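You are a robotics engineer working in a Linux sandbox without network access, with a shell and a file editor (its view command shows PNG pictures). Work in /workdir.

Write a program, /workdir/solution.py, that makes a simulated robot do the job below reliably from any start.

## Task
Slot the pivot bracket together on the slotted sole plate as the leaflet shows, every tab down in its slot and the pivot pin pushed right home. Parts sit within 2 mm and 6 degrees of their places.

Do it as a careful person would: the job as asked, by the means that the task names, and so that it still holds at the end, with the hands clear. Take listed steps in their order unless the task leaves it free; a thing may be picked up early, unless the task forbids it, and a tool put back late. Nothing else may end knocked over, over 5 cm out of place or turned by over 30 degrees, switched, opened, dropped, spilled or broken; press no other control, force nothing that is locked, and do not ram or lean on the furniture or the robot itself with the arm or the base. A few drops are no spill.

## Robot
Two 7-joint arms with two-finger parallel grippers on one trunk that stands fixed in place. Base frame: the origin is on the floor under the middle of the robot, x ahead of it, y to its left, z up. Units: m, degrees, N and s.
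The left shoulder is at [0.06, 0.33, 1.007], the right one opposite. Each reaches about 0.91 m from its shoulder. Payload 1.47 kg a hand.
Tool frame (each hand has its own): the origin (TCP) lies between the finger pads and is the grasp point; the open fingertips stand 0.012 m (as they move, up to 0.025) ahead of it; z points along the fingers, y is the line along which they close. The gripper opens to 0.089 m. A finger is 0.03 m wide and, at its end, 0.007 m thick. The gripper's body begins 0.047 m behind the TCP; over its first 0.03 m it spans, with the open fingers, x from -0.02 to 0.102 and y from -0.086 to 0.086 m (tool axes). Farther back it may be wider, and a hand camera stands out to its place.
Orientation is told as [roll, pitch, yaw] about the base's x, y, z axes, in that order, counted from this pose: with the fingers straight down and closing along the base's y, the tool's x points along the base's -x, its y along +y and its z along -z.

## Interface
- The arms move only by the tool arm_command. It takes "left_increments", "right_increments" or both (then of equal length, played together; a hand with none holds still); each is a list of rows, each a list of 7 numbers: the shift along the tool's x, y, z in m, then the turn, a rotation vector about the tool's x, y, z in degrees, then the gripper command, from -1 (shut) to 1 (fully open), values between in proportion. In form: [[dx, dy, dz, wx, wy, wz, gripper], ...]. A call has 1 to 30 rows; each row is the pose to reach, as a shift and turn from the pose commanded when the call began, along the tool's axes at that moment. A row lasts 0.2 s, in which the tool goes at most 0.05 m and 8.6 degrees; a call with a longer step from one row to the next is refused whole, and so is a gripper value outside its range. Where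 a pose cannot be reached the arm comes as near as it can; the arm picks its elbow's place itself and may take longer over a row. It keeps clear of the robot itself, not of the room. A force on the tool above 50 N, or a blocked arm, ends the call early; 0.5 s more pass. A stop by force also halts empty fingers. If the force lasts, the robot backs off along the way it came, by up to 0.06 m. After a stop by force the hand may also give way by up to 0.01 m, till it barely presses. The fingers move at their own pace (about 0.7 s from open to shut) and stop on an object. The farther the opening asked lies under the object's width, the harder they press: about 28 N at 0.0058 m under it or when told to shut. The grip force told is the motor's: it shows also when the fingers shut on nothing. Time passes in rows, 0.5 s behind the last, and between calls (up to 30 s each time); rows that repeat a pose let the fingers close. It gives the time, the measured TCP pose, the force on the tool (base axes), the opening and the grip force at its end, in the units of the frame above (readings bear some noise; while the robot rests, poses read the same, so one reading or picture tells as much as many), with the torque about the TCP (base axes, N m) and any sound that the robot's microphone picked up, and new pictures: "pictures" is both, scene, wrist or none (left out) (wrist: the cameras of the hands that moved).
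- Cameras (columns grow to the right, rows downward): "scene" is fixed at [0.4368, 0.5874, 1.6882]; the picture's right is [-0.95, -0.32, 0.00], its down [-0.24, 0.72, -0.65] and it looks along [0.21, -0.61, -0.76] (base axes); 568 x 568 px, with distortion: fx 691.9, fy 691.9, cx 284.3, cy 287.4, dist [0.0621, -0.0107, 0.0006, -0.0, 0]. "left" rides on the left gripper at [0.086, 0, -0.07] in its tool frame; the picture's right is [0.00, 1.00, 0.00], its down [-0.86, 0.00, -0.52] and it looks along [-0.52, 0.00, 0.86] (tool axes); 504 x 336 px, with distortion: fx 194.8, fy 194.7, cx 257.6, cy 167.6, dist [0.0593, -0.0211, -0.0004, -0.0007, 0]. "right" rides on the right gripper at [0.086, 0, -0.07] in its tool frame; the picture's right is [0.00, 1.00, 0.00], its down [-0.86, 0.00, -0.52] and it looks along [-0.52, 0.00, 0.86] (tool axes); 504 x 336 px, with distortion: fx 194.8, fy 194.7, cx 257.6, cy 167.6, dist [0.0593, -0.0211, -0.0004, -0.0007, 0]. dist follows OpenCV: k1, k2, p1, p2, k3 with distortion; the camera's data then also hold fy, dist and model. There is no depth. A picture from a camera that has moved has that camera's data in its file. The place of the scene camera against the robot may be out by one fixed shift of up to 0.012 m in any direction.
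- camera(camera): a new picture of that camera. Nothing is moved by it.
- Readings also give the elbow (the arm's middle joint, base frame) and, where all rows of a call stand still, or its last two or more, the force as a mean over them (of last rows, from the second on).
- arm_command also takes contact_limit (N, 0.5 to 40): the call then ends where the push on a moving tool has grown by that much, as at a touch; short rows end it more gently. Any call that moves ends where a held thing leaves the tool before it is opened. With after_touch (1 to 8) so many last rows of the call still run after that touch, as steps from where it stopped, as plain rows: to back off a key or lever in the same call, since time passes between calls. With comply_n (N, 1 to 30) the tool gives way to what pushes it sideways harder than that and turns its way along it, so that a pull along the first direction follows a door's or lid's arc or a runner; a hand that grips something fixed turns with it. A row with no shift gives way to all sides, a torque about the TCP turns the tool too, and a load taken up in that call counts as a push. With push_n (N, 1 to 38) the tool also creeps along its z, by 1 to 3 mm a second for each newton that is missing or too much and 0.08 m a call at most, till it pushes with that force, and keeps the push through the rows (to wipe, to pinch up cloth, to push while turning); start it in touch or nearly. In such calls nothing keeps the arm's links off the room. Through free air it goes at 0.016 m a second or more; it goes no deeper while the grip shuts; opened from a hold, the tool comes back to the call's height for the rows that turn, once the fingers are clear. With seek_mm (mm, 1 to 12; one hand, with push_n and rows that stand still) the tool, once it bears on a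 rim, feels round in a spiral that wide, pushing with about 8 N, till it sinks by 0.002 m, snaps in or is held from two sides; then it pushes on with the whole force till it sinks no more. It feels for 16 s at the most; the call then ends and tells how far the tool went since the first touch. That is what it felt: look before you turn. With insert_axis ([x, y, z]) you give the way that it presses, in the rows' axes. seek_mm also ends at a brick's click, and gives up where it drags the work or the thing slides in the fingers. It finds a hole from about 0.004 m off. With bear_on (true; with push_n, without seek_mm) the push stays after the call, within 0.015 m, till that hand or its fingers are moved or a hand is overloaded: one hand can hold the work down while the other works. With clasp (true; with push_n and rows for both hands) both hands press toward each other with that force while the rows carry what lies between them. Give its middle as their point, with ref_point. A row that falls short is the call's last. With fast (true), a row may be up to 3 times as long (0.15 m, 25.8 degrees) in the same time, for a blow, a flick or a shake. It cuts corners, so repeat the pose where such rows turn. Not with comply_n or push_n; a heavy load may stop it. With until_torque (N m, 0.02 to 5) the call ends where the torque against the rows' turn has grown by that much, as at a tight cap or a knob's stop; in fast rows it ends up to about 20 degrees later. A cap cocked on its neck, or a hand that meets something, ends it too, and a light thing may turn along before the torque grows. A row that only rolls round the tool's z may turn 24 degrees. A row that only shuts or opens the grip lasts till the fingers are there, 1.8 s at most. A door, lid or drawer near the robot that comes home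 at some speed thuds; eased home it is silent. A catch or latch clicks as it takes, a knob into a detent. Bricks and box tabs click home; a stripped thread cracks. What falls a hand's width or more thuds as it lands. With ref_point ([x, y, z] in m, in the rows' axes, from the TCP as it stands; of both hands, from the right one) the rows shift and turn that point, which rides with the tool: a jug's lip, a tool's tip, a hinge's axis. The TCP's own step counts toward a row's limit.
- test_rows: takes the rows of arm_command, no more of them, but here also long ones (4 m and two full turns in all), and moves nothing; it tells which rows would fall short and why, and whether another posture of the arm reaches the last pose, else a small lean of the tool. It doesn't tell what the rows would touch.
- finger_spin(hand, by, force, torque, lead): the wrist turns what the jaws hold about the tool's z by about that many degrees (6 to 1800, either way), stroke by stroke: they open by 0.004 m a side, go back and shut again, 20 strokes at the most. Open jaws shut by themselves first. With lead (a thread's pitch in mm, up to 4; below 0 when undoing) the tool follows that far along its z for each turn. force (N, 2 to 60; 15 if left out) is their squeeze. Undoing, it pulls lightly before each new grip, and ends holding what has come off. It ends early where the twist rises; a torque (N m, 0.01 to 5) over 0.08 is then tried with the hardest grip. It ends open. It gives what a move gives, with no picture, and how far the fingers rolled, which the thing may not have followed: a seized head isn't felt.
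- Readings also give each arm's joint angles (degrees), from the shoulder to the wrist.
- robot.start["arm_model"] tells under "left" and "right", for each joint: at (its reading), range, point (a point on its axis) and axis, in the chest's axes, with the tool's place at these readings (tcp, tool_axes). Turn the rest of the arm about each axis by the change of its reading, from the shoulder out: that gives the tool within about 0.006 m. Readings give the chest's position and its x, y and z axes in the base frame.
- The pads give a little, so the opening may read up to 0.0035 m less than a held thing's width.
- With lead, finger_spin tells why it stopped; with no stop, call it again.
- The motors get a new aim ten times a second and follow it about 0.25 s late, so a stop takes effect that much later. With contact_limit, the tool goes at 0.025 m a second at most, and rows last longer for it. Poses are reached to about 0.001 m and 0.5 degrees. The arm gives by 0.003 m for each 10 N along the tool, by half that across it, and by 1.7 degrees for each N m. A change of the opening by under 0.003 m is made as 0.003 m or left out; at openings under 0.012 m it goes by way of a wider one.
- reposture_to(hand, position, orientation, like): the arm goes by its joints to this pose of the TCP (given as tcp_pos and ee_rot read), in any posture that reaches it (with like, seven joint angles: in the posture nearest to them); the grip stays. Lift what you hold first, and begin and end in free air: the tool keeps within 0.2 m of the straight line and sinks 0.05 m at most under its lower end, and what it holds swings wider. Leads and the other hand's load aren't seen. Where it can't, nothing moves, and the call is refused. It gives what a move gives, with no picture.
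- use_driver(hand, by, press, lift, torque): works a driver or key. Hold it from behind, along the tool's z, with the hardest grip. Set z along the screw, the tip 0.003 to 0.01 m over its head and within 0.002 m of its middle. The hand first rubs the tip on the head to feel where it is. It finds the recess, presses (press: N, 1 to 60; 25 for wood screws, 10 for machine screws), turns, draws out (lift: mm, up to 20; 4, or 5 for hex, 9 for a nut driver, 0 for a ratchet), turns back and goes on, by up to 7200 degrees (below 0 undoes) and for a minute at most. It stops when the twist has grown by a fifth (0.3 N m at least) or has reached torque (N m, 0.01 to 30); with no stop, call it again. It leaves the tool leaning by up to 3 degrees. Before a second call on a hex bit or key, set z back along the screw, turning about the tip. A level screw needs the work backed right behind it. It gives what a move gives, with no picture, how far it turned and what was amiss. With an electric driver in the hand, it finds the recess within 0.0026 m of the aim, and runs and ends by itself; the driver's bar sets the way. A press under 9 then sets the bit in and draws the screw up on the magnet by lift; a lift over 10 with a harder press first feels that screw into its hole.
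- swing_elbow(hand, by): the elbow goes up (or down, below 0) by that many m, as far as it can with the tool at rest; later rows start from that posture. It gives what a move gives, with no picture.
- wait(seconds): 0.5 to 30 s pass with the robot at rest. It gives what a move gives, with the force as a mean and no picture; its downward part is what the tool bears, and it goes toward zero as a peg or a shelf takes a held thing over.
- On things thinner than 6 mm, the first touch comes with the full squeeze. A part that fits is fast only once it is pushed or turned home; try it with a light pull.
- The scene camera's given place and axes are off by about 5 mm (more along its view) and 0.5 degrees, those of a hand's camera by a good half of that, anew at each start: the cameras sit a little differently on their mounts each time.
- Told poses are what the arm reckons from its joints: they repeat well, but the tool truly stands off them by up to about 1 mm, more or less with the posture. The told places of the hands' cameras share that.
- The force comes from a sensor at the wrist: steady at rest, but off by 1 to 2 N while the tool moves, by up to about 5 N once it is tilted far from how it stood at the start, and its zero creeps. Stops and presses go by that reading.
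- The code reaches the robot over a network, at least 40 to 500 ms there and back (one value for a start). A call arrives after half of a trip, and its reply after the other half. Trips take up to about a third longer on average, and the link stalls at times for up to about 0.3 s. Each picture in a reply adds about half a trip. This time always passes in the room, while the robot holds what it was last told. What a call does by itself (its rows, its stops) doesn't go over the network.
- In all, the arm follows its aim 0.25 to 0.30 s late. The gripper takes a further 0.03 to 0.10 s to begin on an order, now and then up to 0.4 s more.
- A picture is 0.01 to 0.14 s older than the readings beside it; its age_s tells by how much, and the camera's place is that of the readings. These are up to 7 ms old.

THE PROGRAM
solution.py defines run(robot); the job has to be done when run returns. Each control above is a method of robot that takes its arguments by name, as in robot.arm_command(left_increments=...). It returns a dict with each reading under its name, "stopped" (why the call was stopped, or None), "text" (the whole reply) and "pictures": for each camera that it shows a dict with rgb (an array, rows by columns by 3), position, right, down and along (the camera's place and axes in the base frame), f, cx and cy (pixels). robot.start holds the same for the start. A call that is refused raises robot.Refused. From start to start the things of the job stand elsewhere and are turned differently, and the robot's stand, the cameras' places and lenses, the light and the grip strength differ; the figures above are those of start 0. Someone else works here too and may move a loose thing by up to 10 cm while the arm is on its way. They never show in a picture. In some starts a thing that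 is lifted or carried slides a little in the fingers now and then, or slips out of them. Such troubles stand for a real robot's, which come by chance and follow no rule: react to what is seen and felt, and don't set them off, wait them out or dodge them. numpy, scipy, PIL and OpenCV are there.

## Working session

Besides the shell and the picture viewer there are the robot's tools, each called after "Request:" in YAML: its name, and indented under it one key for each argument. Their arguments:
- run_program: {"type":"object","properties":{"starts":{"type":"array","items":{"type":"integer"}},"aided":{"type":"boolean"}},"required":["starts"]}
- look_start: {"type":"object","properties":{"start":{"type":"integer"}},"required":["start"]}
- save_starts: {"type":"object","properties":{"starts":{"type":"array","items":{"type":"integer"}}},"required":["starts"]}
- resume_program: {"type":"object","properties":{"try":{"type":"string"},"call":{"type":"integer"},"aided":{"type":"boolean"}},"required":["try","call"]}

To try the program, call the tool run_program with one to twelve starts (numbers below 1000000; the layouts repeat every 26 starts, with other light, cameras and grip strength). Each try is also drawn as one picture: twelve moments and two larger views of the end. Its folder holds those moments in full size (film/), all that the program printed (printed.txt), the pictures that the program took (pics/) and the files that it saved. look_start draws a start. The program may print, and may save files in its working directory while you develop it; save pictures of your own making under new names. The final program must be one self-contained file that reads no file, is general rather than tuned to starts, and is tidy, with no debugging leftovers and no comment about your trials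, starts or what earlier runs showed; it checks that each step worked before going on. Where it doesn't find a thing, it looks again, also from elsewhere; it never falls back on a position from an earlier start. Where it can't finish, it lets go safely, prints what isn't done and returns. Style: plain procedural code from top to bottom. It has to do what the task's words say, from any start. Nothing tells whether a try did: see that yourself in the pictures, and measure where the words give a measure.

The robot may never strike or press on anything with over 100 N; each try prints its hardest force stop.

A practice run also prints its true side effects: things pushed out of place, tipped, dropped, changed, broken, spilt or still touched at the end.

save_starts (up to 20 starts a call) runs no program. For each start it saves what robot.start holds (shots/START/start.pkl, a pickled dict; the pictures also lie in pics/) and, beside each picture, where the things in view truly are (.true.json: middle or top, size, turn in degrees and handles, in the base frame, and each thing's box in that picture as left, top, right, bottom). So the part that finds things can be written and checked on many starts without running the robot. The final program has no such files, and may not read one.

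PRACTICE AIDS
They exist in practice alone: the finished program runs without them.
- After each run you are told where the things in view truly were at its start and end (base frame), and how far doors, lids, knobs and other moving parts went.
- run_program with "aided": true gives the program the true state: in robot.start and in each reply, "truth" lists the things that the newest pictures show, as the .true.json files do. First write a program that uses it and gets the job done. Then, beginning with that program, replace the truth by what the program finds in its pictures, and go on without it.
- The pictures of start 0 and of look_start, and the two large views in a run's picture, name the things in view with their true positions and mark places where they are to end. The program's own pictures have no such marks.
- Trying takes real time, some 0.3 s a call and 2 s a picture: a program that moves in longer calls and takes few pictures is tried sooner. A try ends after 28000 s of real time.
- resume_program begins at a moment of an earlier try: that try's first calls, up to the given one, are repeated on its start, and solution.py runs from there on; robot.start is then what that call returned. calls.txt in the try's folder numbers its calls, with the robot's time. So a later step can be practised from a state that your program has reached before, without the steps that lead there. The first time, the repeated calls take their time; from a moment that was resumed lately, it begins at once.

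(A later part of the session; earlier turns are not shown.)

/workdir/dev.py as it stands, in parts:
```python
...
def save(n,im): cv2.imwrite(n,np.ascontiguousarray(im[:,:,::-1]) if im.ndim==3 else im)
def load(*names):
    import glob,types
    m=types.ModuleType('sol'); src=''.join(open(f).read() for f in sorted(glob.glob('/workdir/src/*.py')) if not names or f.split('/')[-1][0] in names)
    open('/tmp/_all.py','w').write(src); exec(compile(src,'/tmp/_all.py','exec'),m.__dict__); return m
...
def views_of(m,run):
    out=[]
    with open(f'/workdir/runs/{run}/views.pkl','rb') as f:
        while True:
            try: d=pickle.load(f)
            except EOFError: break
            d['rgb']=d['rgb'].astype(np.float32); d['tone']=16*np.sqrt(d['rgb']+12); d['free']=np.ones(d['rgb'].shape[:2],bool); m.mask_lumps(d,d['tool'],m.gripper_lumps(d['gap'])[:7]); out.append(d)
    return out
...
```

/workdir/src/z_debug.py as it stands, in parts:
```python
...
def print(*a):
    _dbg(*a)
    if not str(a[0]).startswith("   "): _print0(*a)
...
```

Request:
run_program:
  starts: [3,5]
  aided: true

```text
start 3: the program ran to its end; ended at 694 s after 457 calls; force stops 0; side effects: none; picture: runs/023_start3/film.png
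truly, at the start (base frame, m): slotted sole plate middle [0.717, -0.051, 0.743], turned -91.0 degrees; long rib middle [0.71, 0.195, 0.771], turned -90.0 degrees; sloped cross rib middle [0.61, 0.195, 0.769], turned -90.0 degrees; round-topped cheek plate middle [0.765, -0.247, 0.799], turned -90.0 degrees; long rib middle [0.76, 0.195, 0.771], turned -90.0 degrees; sloped cross rib middle [0.66, 0.195, 0.769], turned -90.0 degrees; round-topped cheek plate middle [0.765, -0.333, 0.799], turned -90.0 degrees; narrow deck plate middle [0.67, -0.29, 0.765], turned -90.0 degrees; threaded weld boss middle [0.571, -0.2, 0.75], turned 84.0 degrees; threaded weld boss middle [0.821, 0.052, 0.75], turned -135.0 degrees; threaded weld boss middle [0.569, 0.056, 0.75], turned 58.0 degrees; threaded weld boss middle [0.576, -0.032, 0.75], turned 118.0 degrees; pivot pin middle [0.584, -0.29, 0.764], turned 0.0 degrees; blue stop pin middle [0.587, 0.404, 0.768], turned -90.0 degrees
truly, at the end (base frame, m): slotted sole plate middle [0.641, -0.023, 0.743], turned -91.0 degrees; long rib middle [0.618, -0.023, 0.766], turned -91.0 degrees; sloped cross rib middle [0.64, -0.083, 0.764], turned -1.0 degrees; long rib middle [0.663, -0.023, 0.766], turned -91.0 degrees; sloped cross rib middle [0.641, 0.037, 0.763], turned -1.0 degrees; narrow deck plate middle [0.641, -0.023, 0.789], turned -91.0 degrees; threaded weld boss middle [0.691, -0.116, 0.751], turned 86.0 degrees; threaded weld boss middle [0.59, 0.069, 0.751], turned -167.0 degrees; threaded weld boss middle [0.694, 0.068, 0.751], turned 72.0 degrees; threaded weld boss middle [0.587, -0.115, 0.751], turned 131.0 degrees; pivot pin middle [0.641, -0.023, 0.821], turned -1.0 degrees; short frame tube middle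 [0.76, 0.401, 0.752], turned 0.0 degrees
  side fit long rib 2 0.82 319 [-0.66 -0.14 -2.38 -0.07 -0.03 -0.08]
not done: []

start 5: the program ran to its end; ended at 436 s after 252 calls; force stops 0; side effects: none; picture: runs/023_start5/film.png
truly, at the start (base frame, m): slotted sole plate middle [0.687, 0.018, 0.743], turned -97.0 degrees; long rib middle [0.71, 0.245, 0.771], turned -90.0 degrees; sloped cross rib middle [0.61, 0.245, 0.769], turned -90.0 degrees; round-topped cheek plate middle [0.765, -0.197, 0.799], turned -90.0 degrees; long rib middle [0.76, 0.245, 0.771], turned -90.0 degrees; sloped cross rib middle [0.66, 0.245, 0.769], turned -90.0 degrees; round-topped cheek plate middle [0.765, -0.283, 0.799], turned -90.0 degrees; narrow deck plate middle [0.67, -0.24, 0.765], turned -90.0 degrees; threaded weld boss middle [0.813, 0.133, 0.75], turned -102.0 degrees; threaded weld boss middle [0.562, -0.132, 0.75], turned -5.0 degrees; threaded weld boss middle [0.558, -0.083, 0.75], turned -180.0 degrees; threaded weld boss middle [0.823, -0.079, 0.75], turned -161.0 degrees; pivot pin middle [0.584, -0.24, 0.764], turned 0.0 degrees
truly, at the end (base frame, m): slotted sole plate middle [0.671, 0.019, 0.743], turned -97.0 degrees; long rib middle [0.694, 0.045, 0.771], turned -95.0 degrees; sloped cross rib middle [0.61, 0.245, 0.769], turned -90.0 degrees; round-topped cheek plate middle [0.765, -0.197, 0.799], turned -90.0 degrees; long rib middle [0.76, 0.245, 0.771], turned -90.0 degrees; sloped cross rib middle [0.66, 0.245, 0.769], turned -90.0 degrees; round-topped cheek plate middle [0.765, -0.283, 0.799], turned -90.0 degrees; narrow deck plate middle [0.67, -0.24, 0.765], turned -90.0 degrees; threaded weld boss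 middle [0.63, 0.117, 0.751], turned -139.0 degrees; threaded weld boss middle [0.734, 0.103, 0.751], turned 19.0 degrees; threaded weld boss middle [0.71, -0.079, 0.751], turned 165.0 degrees; threaded weld boss middle [0.607, -0.066, 0.751], turned -138.0 degrees; pivot pin middle [0.584, -0.24, 0.764], turned 0.0 degrees; blue stop pin middle [0.587, 0.454, 0.768], turned -90.0 degrees; blue stop pin middle [0.643, 0.454, 0.768], turned -90.0 degrees; blue stop pin middle [0.643, 0.51, 0.768], turned -90.0 degrees
TROUBLE 157.0 the boss is not where it was
  inspect [ 0.534 -0.028  0.744] 0 0.84 233
TROUBLE 337.3 a move was cut short (stopped in row 8 (left hand): the held thing left the tool)
TROUBLE 430.1 a long rib is not to be seen
not done: ['long rib', 'long rib', 'cross rib', 'cross rib', 'deck', 'cheek', 'cheek', 'pin']
```

View /workdir/runs/023_start3/film.png

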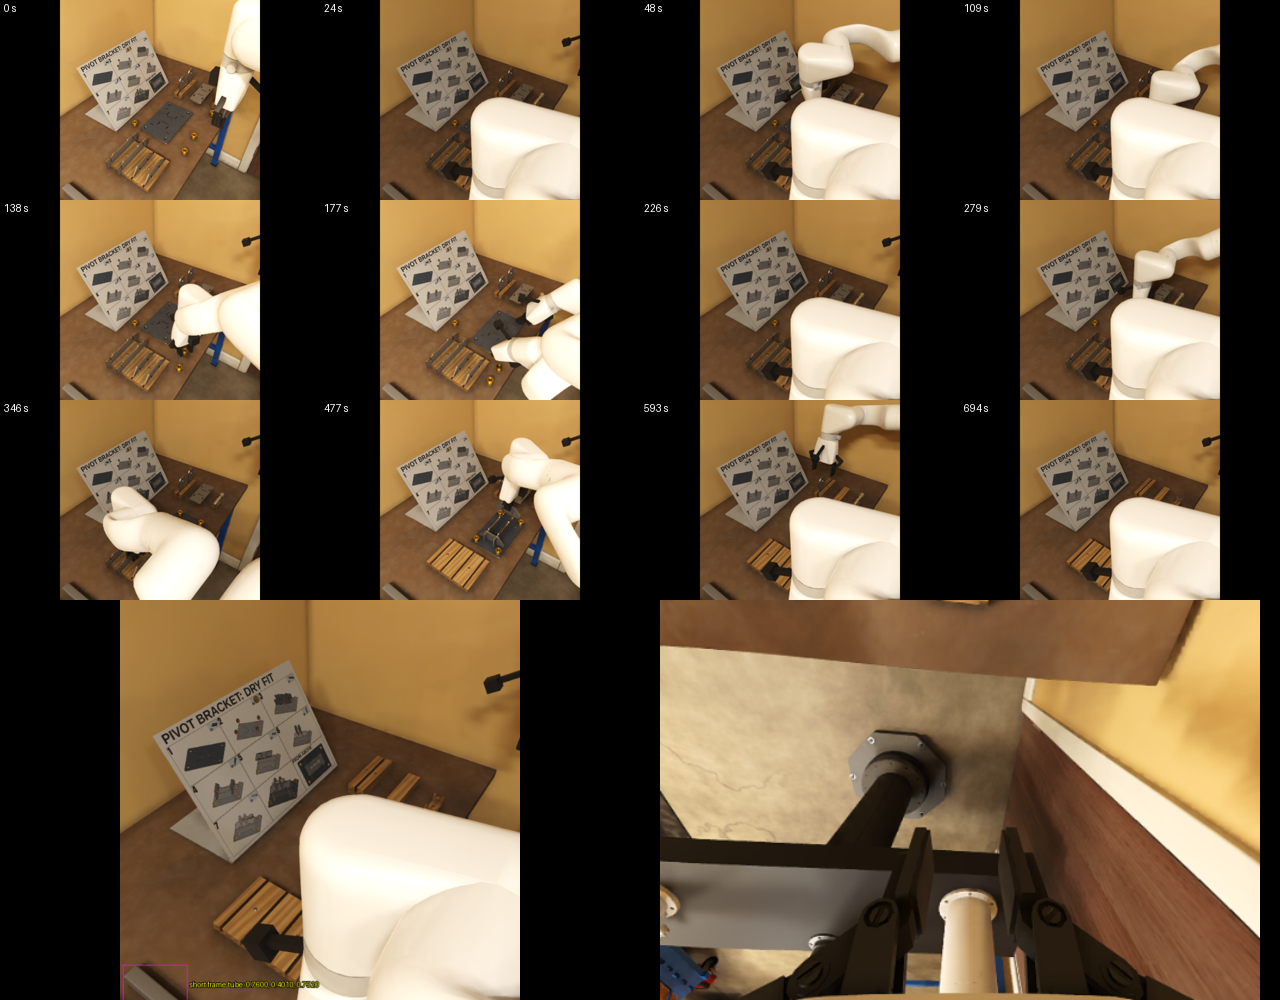

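```bash
cd /workdir && grep -v "^      " runs/023_start3/log.txt | cut -c1-170 | head -120
```

```text
   == boss right [ 0.577 -0.031  0.745] tilt 0 to [0.55  0.129 0.745]
   part fit boss 0.89 74 [-0.42  0.35 -0.17  0.    0.    0.  ]
   carry rise 0 end 0 len 191 of 163 2
   == boss left [0.569 0.056 0.745] tilt 0 to [0.55  0.189 0.745]
   part fit boss 0.87 76 [ 0.05 -0.35 -0.28  0.    0.   -0.  ]
   carry rise 0 end 0 len 209 of 134 2
   still cross rib 0.78 729 [ 0.06 -0.34 -0.38 -0.5   0.07  0.19]
   still cross rib 0.81 537 [-0.14  0.04  0.06  0.3   0.22  0.1 ]
   still long rib 0.81 858 [-0.02 -0.04 -0.2   0.11 -0.02 -0.03]
   still long rib 0.78 784 [ 0.04 -0.16  0.07 -0.11  0.01  0.01]
   still deck 0.8 1341 [-0.25  0.11  0.25  0.38  0.37  0.12]
   still cheek 0.83 315 [-0.06  0.3  -0.34  0.03 -0.38 -0.01]
   still cheek 0.84 406 [ 0.35 -0.01  0.28  0.08 -0.04 -0.13]
   still pin 0.72 484 [ 0.61 -0.06 -0.6  -0.   -1.1   0.52]
   still boss 0.82 235 [-0.15 -0.36 -0.46 -0.03  0.37 -0.  ]
   still boss 0.79 429 [-0.28  0.27 -0.63  0.14  0.4   0.  ]
   still boss 0.85 397 [ 0.01  0.39 -1.03 -0.22  0.6   0.  ]
   still boss 0.85 389 [-0.66  0.51 -1.01  0.85  0.47 -0.  ]
   == boss right [0.55  0.129 0.745] tilt 5 to [ 0.588 -0.115  0.746]
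   part fit boss 0.84 80 [ 0.47  0.25 -0.05  0.    0.    0.  ]
   carry rise 0 end 0 len 246 of 246 2
   held fit boss 0.78 44 [-0.21  0.28  0.93 -0.01  2.2  -0.  ]
   sole fit 0.79 251 [ 0.48  0.34 -0.1   0.   -0.02  0.05]
   in boss right 6 s [ 0.36 -0.38  0.3  -0.2  -0.1  -0.12]
   seat fit boss 0.93 69 [ 0.07  0.03 -0.29  0.34  0.11 -0.  ]
   == boss right [ 0.571 -0.201  0.745] tilt 0 to [ 0.691 -0.116  0.746]
   part fit boss 0.91 76 [ 0.61  0.33 -0.1   0.    0.    0.  ]
   carry rise 0 end 0 len 147 of 147 2
   held fit boss 0.76 43 [-1.33 -0.02 -0.59 -0.    0.69  0.  ]
   sole fit 0.82 353 [-0.02 -0.23  0.04 -0.04  0.08 -0.01]
   in boss right 6 s [ 0.61 -0.45  0.    0.3   0.    0.51]
   seat fit boss 0.93 74 [-0.09 -0.06  0.4   0.27  0.83  0.  ]
   == boss left [0.55  0.189 0.745] tilt 5 to [0.694 0.068 0.746]
   part fit boss 0.83 80 [-0.27  0.19 -0.14 -0.   -0.    0.  ]
   carry rise 0 end 0 len 247 of 188 2
   held fit boss 0.74 44 [-0.71 -0.25 -0.32  0.    1.47 -0.  ]
   sole fit 0.85 326 [-0.13 -0.28  0.2  -0.03  0.01 -0.06]
   in boss left 6 s [-0.27  0.34 -0.    0.1   0.1   0.18]
   seat fit boss 0.88 78 [-0.31  0.35  0.18  0.03 -0.73  0.  ]
   == boss left [0.82  0.052 0.745] tilt 30 to [0.59  0.069 0.746]
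   part fit boss 0.85 85 [ 0.18  0.66  0.06 -0.   -0.    0.  ]
   carry rise 0 end 0 len 250 of 230 2
   held fit boss 0.79 58 [ 0.26  0.4  -1.36 -0.   -1.02  0.  ]
   sole fit 0.74 501 [ 0.24  0.61  0.05 -0.09 -0.    0.09]
   in boss left 6 s [ 0.41  0.25  0.14  0.09 -0.3  -0.37]
   seat fit boss 0.87 72 [ 0.02 -0.13 -1.75 -0.02 -1.17 -0.  ]
   == long rib left [0.71  0.195 0.751] tilt 0 to [ 0.618 -0.023  0.746]
   part fit long rib 0.79 222 [-0.11 -0.13  0.27 -0.   -0.   -0.14]
   carry rise 36 end 50 len 268 of 237 2
   held fit long rib 0.84 116 [-0.31  0.13  0.27  0.1  -0.14 -0.13]
   sole fit 0.71 414 [-0.03 -0.07  0.47 -0.   -0.02 -0.15]
   sole fit 0.83 434 [-0.63 -0.09 -0.38 -0.08 -0.01  0.09]
  side fit long rib 2 0.82 319 [-0.66 -0.14 -2.38 -0.07 -0.03 -0.08]
   in long rib left 34 s [ 0.14 -0.39 -0.09  0.03 -0.23 -0.05]
   seat fit long rib 0.86 265 [ 0.1  -1.28 -0.32 -0.36 -0.34  0.15]
   == long rib left [0.76  0.195 0.751] tilt 10 to [ 0.662 -0.023  0.746]
   part fit long rib 0.82 215 [-0.44  0.28  0.35 -0.   -0.   -0.05]
   carry rise 6 end 20 len 245 of 240 2
   held fit long rib 0.84 115 [ 0.37  0.14  0.02 -0.1  -0.41 -0.1 ]
   sole fit 0.74 568 [-0.24  0.13  0.27 -0.23  0.14  0.03]
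   in long rib left 7 s [-0.35  1.26  0.01  0.39 -0.2  -0.13]
   seat fit long rib 0.87 293 [-0.2   0.17  0.74 -0.37 -0.27  0.21]
   == cross rib left [0.66  0.195 0.751] tilt 0 to [0.641 0.037 0.746]
   part fit cross rib 0.7 101 [-0.2  -0.24  0.55  0.    0.    0.59]
   carry rise 34 end 12 len 188 of 161 2
   held fit cross rib 0.92 51 [ 0.11 -0.03  0.61 -0.02 -0.16 -0.04]
   sole fit 0.74 895 [-0.12 -0.26  0.29  0.02  0.12  0.13]
   in cross rib left 17 s [-0.44  0.11 -0.3   0.   -0.1   0.07]
   seat fit cross rib 0.88 154 [-0.34 -0.65 -0.14 -1.37 -0.02  0.2 ]
   == cross rib left [0.61  0.195 0.751] tilt 5 to [ 0.64  -0.083  0.746]
   part fit cross rib 0.73 140 [ 0.39  0.07  0.34 -0.   -0.    0.18]
   carry rise 40 end 18 len 309 of 282 2
   held fit cross rib 0.8 55 [ 2.11  0.01  2.83 -0.07 -1.78 -0.12]
   sole fit 0.75 963 [ 0.04  0.06 -0.82 -0.07 -0.06  0.01]
   in cross rib left 19 s [ 1.01 -0.23 -0.01  0.1   0.3  -0.03]
   seat fit cross rib 0.91 123 [ 0.19 -0.07  0.61  0.29  0.08 -0.3 ]
   == deck right [ 0.67  -0.29   0.762] tilt 0 to [ 0.64  -0.023  0.786]
   part fit deck 0.77 353 [-0.14  0.05  0.49 -0.   -0.    0.04]
   carry rise 41 end 18 len 277 of 269 2
   held fit deck 0.69 302 [-0.23  0.23  0.5   0.03 -0.01  0.08]
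   sole fit 0.67 385 [-0.43 -0.24  0.12 -0.06 -0.08  0.  ]
   in deck right 7 s [ 0.03  0.37 -0.2  -0.1   0.1  -0.24]
   seat fit deck 0.77 319 [ 0.19  0.04 -0.07  0.03 -0.2  -0.15]
   == cheek right [ 0.765 -0.333  0.796] tilt 0 to [ 0.64  -0.044  0.792]
   part fit cheek 0.72 109 [ 0.18  0.53  0.16 -0.    0.   -0.46]
   carry rise 31 end 6 len 354 of 317 2
   held fit cheek 0.89 49 [-0.45  0.23 -0.35 -0.03 -0.64  0.03]
   sole fit 0.81 1134 [ 0.35 -0.41  0.18  0.05 -0.13 -0.07]
   in cheek right 18 s [-0.34  0.25 -0.    0.2  -0.3  -0.07]
   seat fit cheek 0.82 153 [ 0.13 -0.17  2.06 -0.43  0.16  0.37]
   == cheek right [ 0.765 -0.247  0.796] tilt 10 to [ 0.641 -0.003  0.792]
   part fit cheek 0.76 101 [ 1.19  0.04  0.38  0.   -0.   -0.3 ]
   carry rise 31 end 6 len 337 of 276 2
   held fit cheek 0.92 46 [-0.55  0.17  0.09 -0.1  -4.14  0.04]
   sole fit 0.8 1196 [ 0.19  0.16  0.08 -0.02  0.05  0.02]
   in cheek right 28 s [ 1.05 -0.06  0.1   0.    0.   -0.19]
   seat fit cheek 0.88 135 [ 0.11 -0.61 -2.09 -0.58  0.57  0.53]
   == pin right [ 0.584 -0.312  0.764] tilt 0 to [ 0.641 -0.046  0.822]
   part fit pin 0.74 140 [-0.96  0.15  1.06 -0.   -0.    0.31]
   carry rise 38 end 0 len 199 of 203 2
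   held fit pin 0.65 97 [ 0.48 -0.35  0.11 -0.   -1.71  0.14]
   sole fit 0.74 625 [-0.82  0.11  0.12 -0.06 -0.   -0.11]
   in pin right 25 s [-3.07 -0.21  0.03 -0.1   0.1   0.12]
   seat fit pin 0.63 94 [-1.91  0.16  0.07  0.    0.24 -0.02]
not done: []
```

```bash
cd /workdir && ls runs/023_start3/pics | tail -5; grep -v "^      " runs/023_start5/log.txt | cut -c1-170 | tail -75; cat > q.py <<'E'
from dev import *
m=load(*'abcdefghy')
V=views_of(m,'023_start3'); W=views_of(m,'023_start5')
print(len(V),len(W),[round(v['t']) for v in W])
im=np.vstack([np.hstack([V[-2]['rgb'],V[-1]['rgb']]),np.hstack([W[-6]['rgb'],W[-5]['rgb']]),np.hstack([W[-2]['rgb'],W[-1]['rgb']])]).astype(np.uint8)
save('v/a.png',cv2.resize(im,None,fx=1.4,fy=1.4,interpolation=cv2.INTER_CUBIC))
E
python3 q.py
```

```text
462_right.png
470_right.json
470_right.png
500_right.json
500_right.png
   still cheek 0.87 375 [-0.1  -0.06  0.03 -0.06 -0.15  0.11]
   still cheek 0.87 417 [-0.18  0.11 -0.04 -0.04 -0.1   0.01]
   still pin 0.69 542 [ 0.15  0.02 -0.84 -0.   -0.14  0.3 ]
   still boss 0.86 392 [-0.02 -0.15 -0.55  0.04 -0.02  0.  ]
   still boss 0.79 239 [-0.29  0.01 -0.59 -0.22  0.15 -0.  ]
   still boss 0.82 238 [ 0.17 -0.03 -0.96  0.11  0.05 -0.  ]
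  inspect [ 0.534 -0.028  0.744] 0 0.84 233
   == boss right [ 0.534 -0.028  0.745] tilt 5 to [ 0.71  -0.08   0.746]
   part fit boss 0.83 80 [ 0.46 -0.12 -0.58  0.   -0.   -0.  ]
   carry rise 0 end 0 len 183 of 183 2
   held fit boss 0.71 44 [-1.48 -0.23 -1.23  0.01  1.18  0.  ]
   sole fit 0.88 286 [-0.12 -0.    0.13  0.02  0.    0.02]
   in boss right 5 s [ 0.13 -0.03 -0.11  0.    0.3  -0.04]
   seat fit boss 0.86 70 [ 0.09  0.13 -0.15  0.08  0.01 -0.  ]
   == boss left [ 0.562 -0.132  0.745] tilt 10 to [0.733 0.103 0.746]
   part fit boss 0.77 81 [-0.04 -0.33 -0.13 -0.    0.   -0.  ]
   carry rise 0 end 0 len 290 of 290 2
   held fit boss 0.7 45 [-0.66  0.01 -0.86 -0.    1.32 -0.  ]
   sole fit 0.85 293 [ 0.45  0.1   0.31  0.   -0.   -0.06]
   in boss left 6 s [ 0.5  -0.09 -0.19 -0.1  -0.2   0.11]
   seat fit boss 0.82 69 [-0.09  0.02 -1.37 -0.5   0.38  0.  ]
   == boss left [0.812 0.132 0.745] tilt 20 to [0.63  0.116 0.746]
   part fit boss 0.86 82 [ 0.32  0.28 -0.22  0.   -0.    0.  ]
   carry rise 0 end 0 len 241 of 181 2
   held fit boss 0.67 53 [-0.16 -0.   -0.37 -0.02  1.28 -0.  ]
   sole fit 0.76 377 [ 0.33  0.26 -0.22  0.05 -0.    0.  ]
   in boss left 7 s [ 0.11  0.08  0.3  -0.09 -0.    0.29]
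   seat fit boss 0.8 71 [-0.06 -0.16 -0.46 -0.63 -0.72  0.  ]
   == boss right [ 0.823 -0.079  0.745] tilt 30 to [ 0.607 -0.066  0.746]
   part fit boss 0.83 85 [-0.16  0.09 -0.03  0.   -0.   -0.  ]
   carry rise 0 end 0 len 236 of 214 2
   held fit boss 0.73 58 [ 0.33 -0.29  0.17  0.01 -0.19 -0.  ]
   sole fit 0.8 485 [-0.91  0.09 -0.05 -0.1   0.01  0.08]
   in boss right 5 s [ 0.12  0.35  0.01  0.   -0.1   0.05]
   seat fit boss 0.88 74 [ 0.2   0.53 -0.75 -0.43 -0.85  0.  ]
   == long rib left [0.71  0.245 0.751] tilt 10 to [0.692 0.015 0.746]
   part fit long rib 0.77 282 [-0.36  0.37 -0.07 -0.   -0.   -0.11]
   carry rise 6 end 20 len 230 of 231 2
TROUBLE 337.3 a move was cut short (stopped in row 8 (left hand): the held thing left the tool)
   still cross rib 0.81 658 [-0.32 -0.58 -0.81 -1.33  0.19  0.15]
   still cross rib 0.75 501 [-0.26  0.27 -0.63 -0.04  0.36 -0.06]
   still long rib 0.23 765 [-0.5   0.43 -0.31  1.02 -0.63 -0.12]
   still long rib 0.8 631 [-0.63 -0.06 -0.76 -0.29  0.48  0.04]
   still deck 0.83 1370 [ 0.01 -0.03  0.24  0.36  0.09  0.04]
   still cheek 0.89 373 [-0.02 -0.12  0.05 -0.05  0.02  0.01]
   still cheek 0.87 432 [-0.06  0.03  0.07  0.01 -0.13  0.06]
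   still pin 0.7 542 [ 0.05 -0.16 -1.03  0.   -0.25  0.33]
   still boss 0.85 263 [ 0.09  0.29 -1.55 -0.12  0.27  0.  ]
   still boss 0.83 352 [-0.3   0.59 -0.65 -0.86  0.2   0.  ]
   still boss 0.84 319 [-0.41  0.04 -0.98 -0.59 -0.32  0.  ]
   still boss 0.84 326 [-0.8   0.26 -0.8   0.3   0.29 -0.  ]
   still cross rib 0.83 608 [ 0.08  0.43 -0.45  0.11 -0.01 -0.07]
   still cross rib 0.83 633 [-0.07  0.28 -0.41 -0.15  0.26 -0.05]
   still long rib 0.81 1520 [-0.17  0.41 -0.48  0.18  0.05 -0.06]
   still deck 0.84 1383 [-0.21  0.36  0.38 -0.08 -0.02 -0.02]
   still cheek 0.86 468 [ 0.11  0.43  0.07 -0.01  0.17  0.1 ]
   still cheek 0.88 366 [-0.13  0.51  0.09 -0.02  0.22  0.05]
   still pin 0.77 470 [-0.1  -0.17 -0.02  0.   -0.12  0.35]
   still boss 0.81 326 [ 0.39  0.36 -0.89 -0.34  0.23 -0.  ]
   still boss 0.9 234 [-0.47  0.55 -0.58 -0.36  0.33 -0.  ]
   still boss 0.92 226 [-0.56  0.31 -0.86  0.25 -0.16  0.  ]
   still boss 0.86 285 [-0.62  0.14 -0.59 -0.44  0.19 -0.  ]
   still cross rib 0.8 415 [-0.03 -0.05 -0.88 -0.18  0.34  0.03]
   still cross rib 0.81 401 [ 0.24  0.21 -0.79 -0.08  0.22  0.01]
   still long rib 0.78 729 [ 0.43  0.94 -0.79  0.86 -0.2  -0.04]
   still deck 0.85 1971 [-0.09  0.1   0.09 -0.07  0.14 -0.01]
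   still cheek 0.79 622 [ 0.3   0.16  0.4  -0.06  0.22 -0.06]
   still cheek 0.79 785 [ 0.53  0.25  0.36 -0.   -0.11  0.26]
   still pin 0.78 587 [-0.04  0.11 -0.19  0.    0.07  0.65]
   still boss 0.87 196 [ 0.26  0.32 -0.68 -0.19  0.33 -0.  ]
   still boss 0.86 318 [-0.2   0.37 -1.09  0.34  0.12  0.  ]
   still boss 0.86 210 [-0.6   0.09 -0.81 -0.03 -0.22  0.  ]
   still boss 0.83 332 [-0.32 -0.01 -0.96 -0.4  -0.33  1.04]
TROUBLE 430.1 a long rib is not to be seen
not done: ['long rib', 'long rib', 'cross rib', 'cross rib', 'deck', 'cheek', 'cheek', 'pin']
64 73 [10, 12, 15, 17, 23, 26, 28, 30, 36, 40, 43, 47, 58, 62, 65, 69, 119, 121, 124, 126, 133, 136, 138, 140, 157, 165, 168, 170, 173, 179, 181, 184, 186, 190, 193, 196, 217, 226, 234, 246, 257, 265, 268, 279, 288, 299, 309, 317, 326, 344, 346, 348, 351, 358, 361, 364, 367, 375, 378, 380, 382, 390, 393, 395, 398, 407, 409, 412, 416, 423, 426, 428, 430]
```

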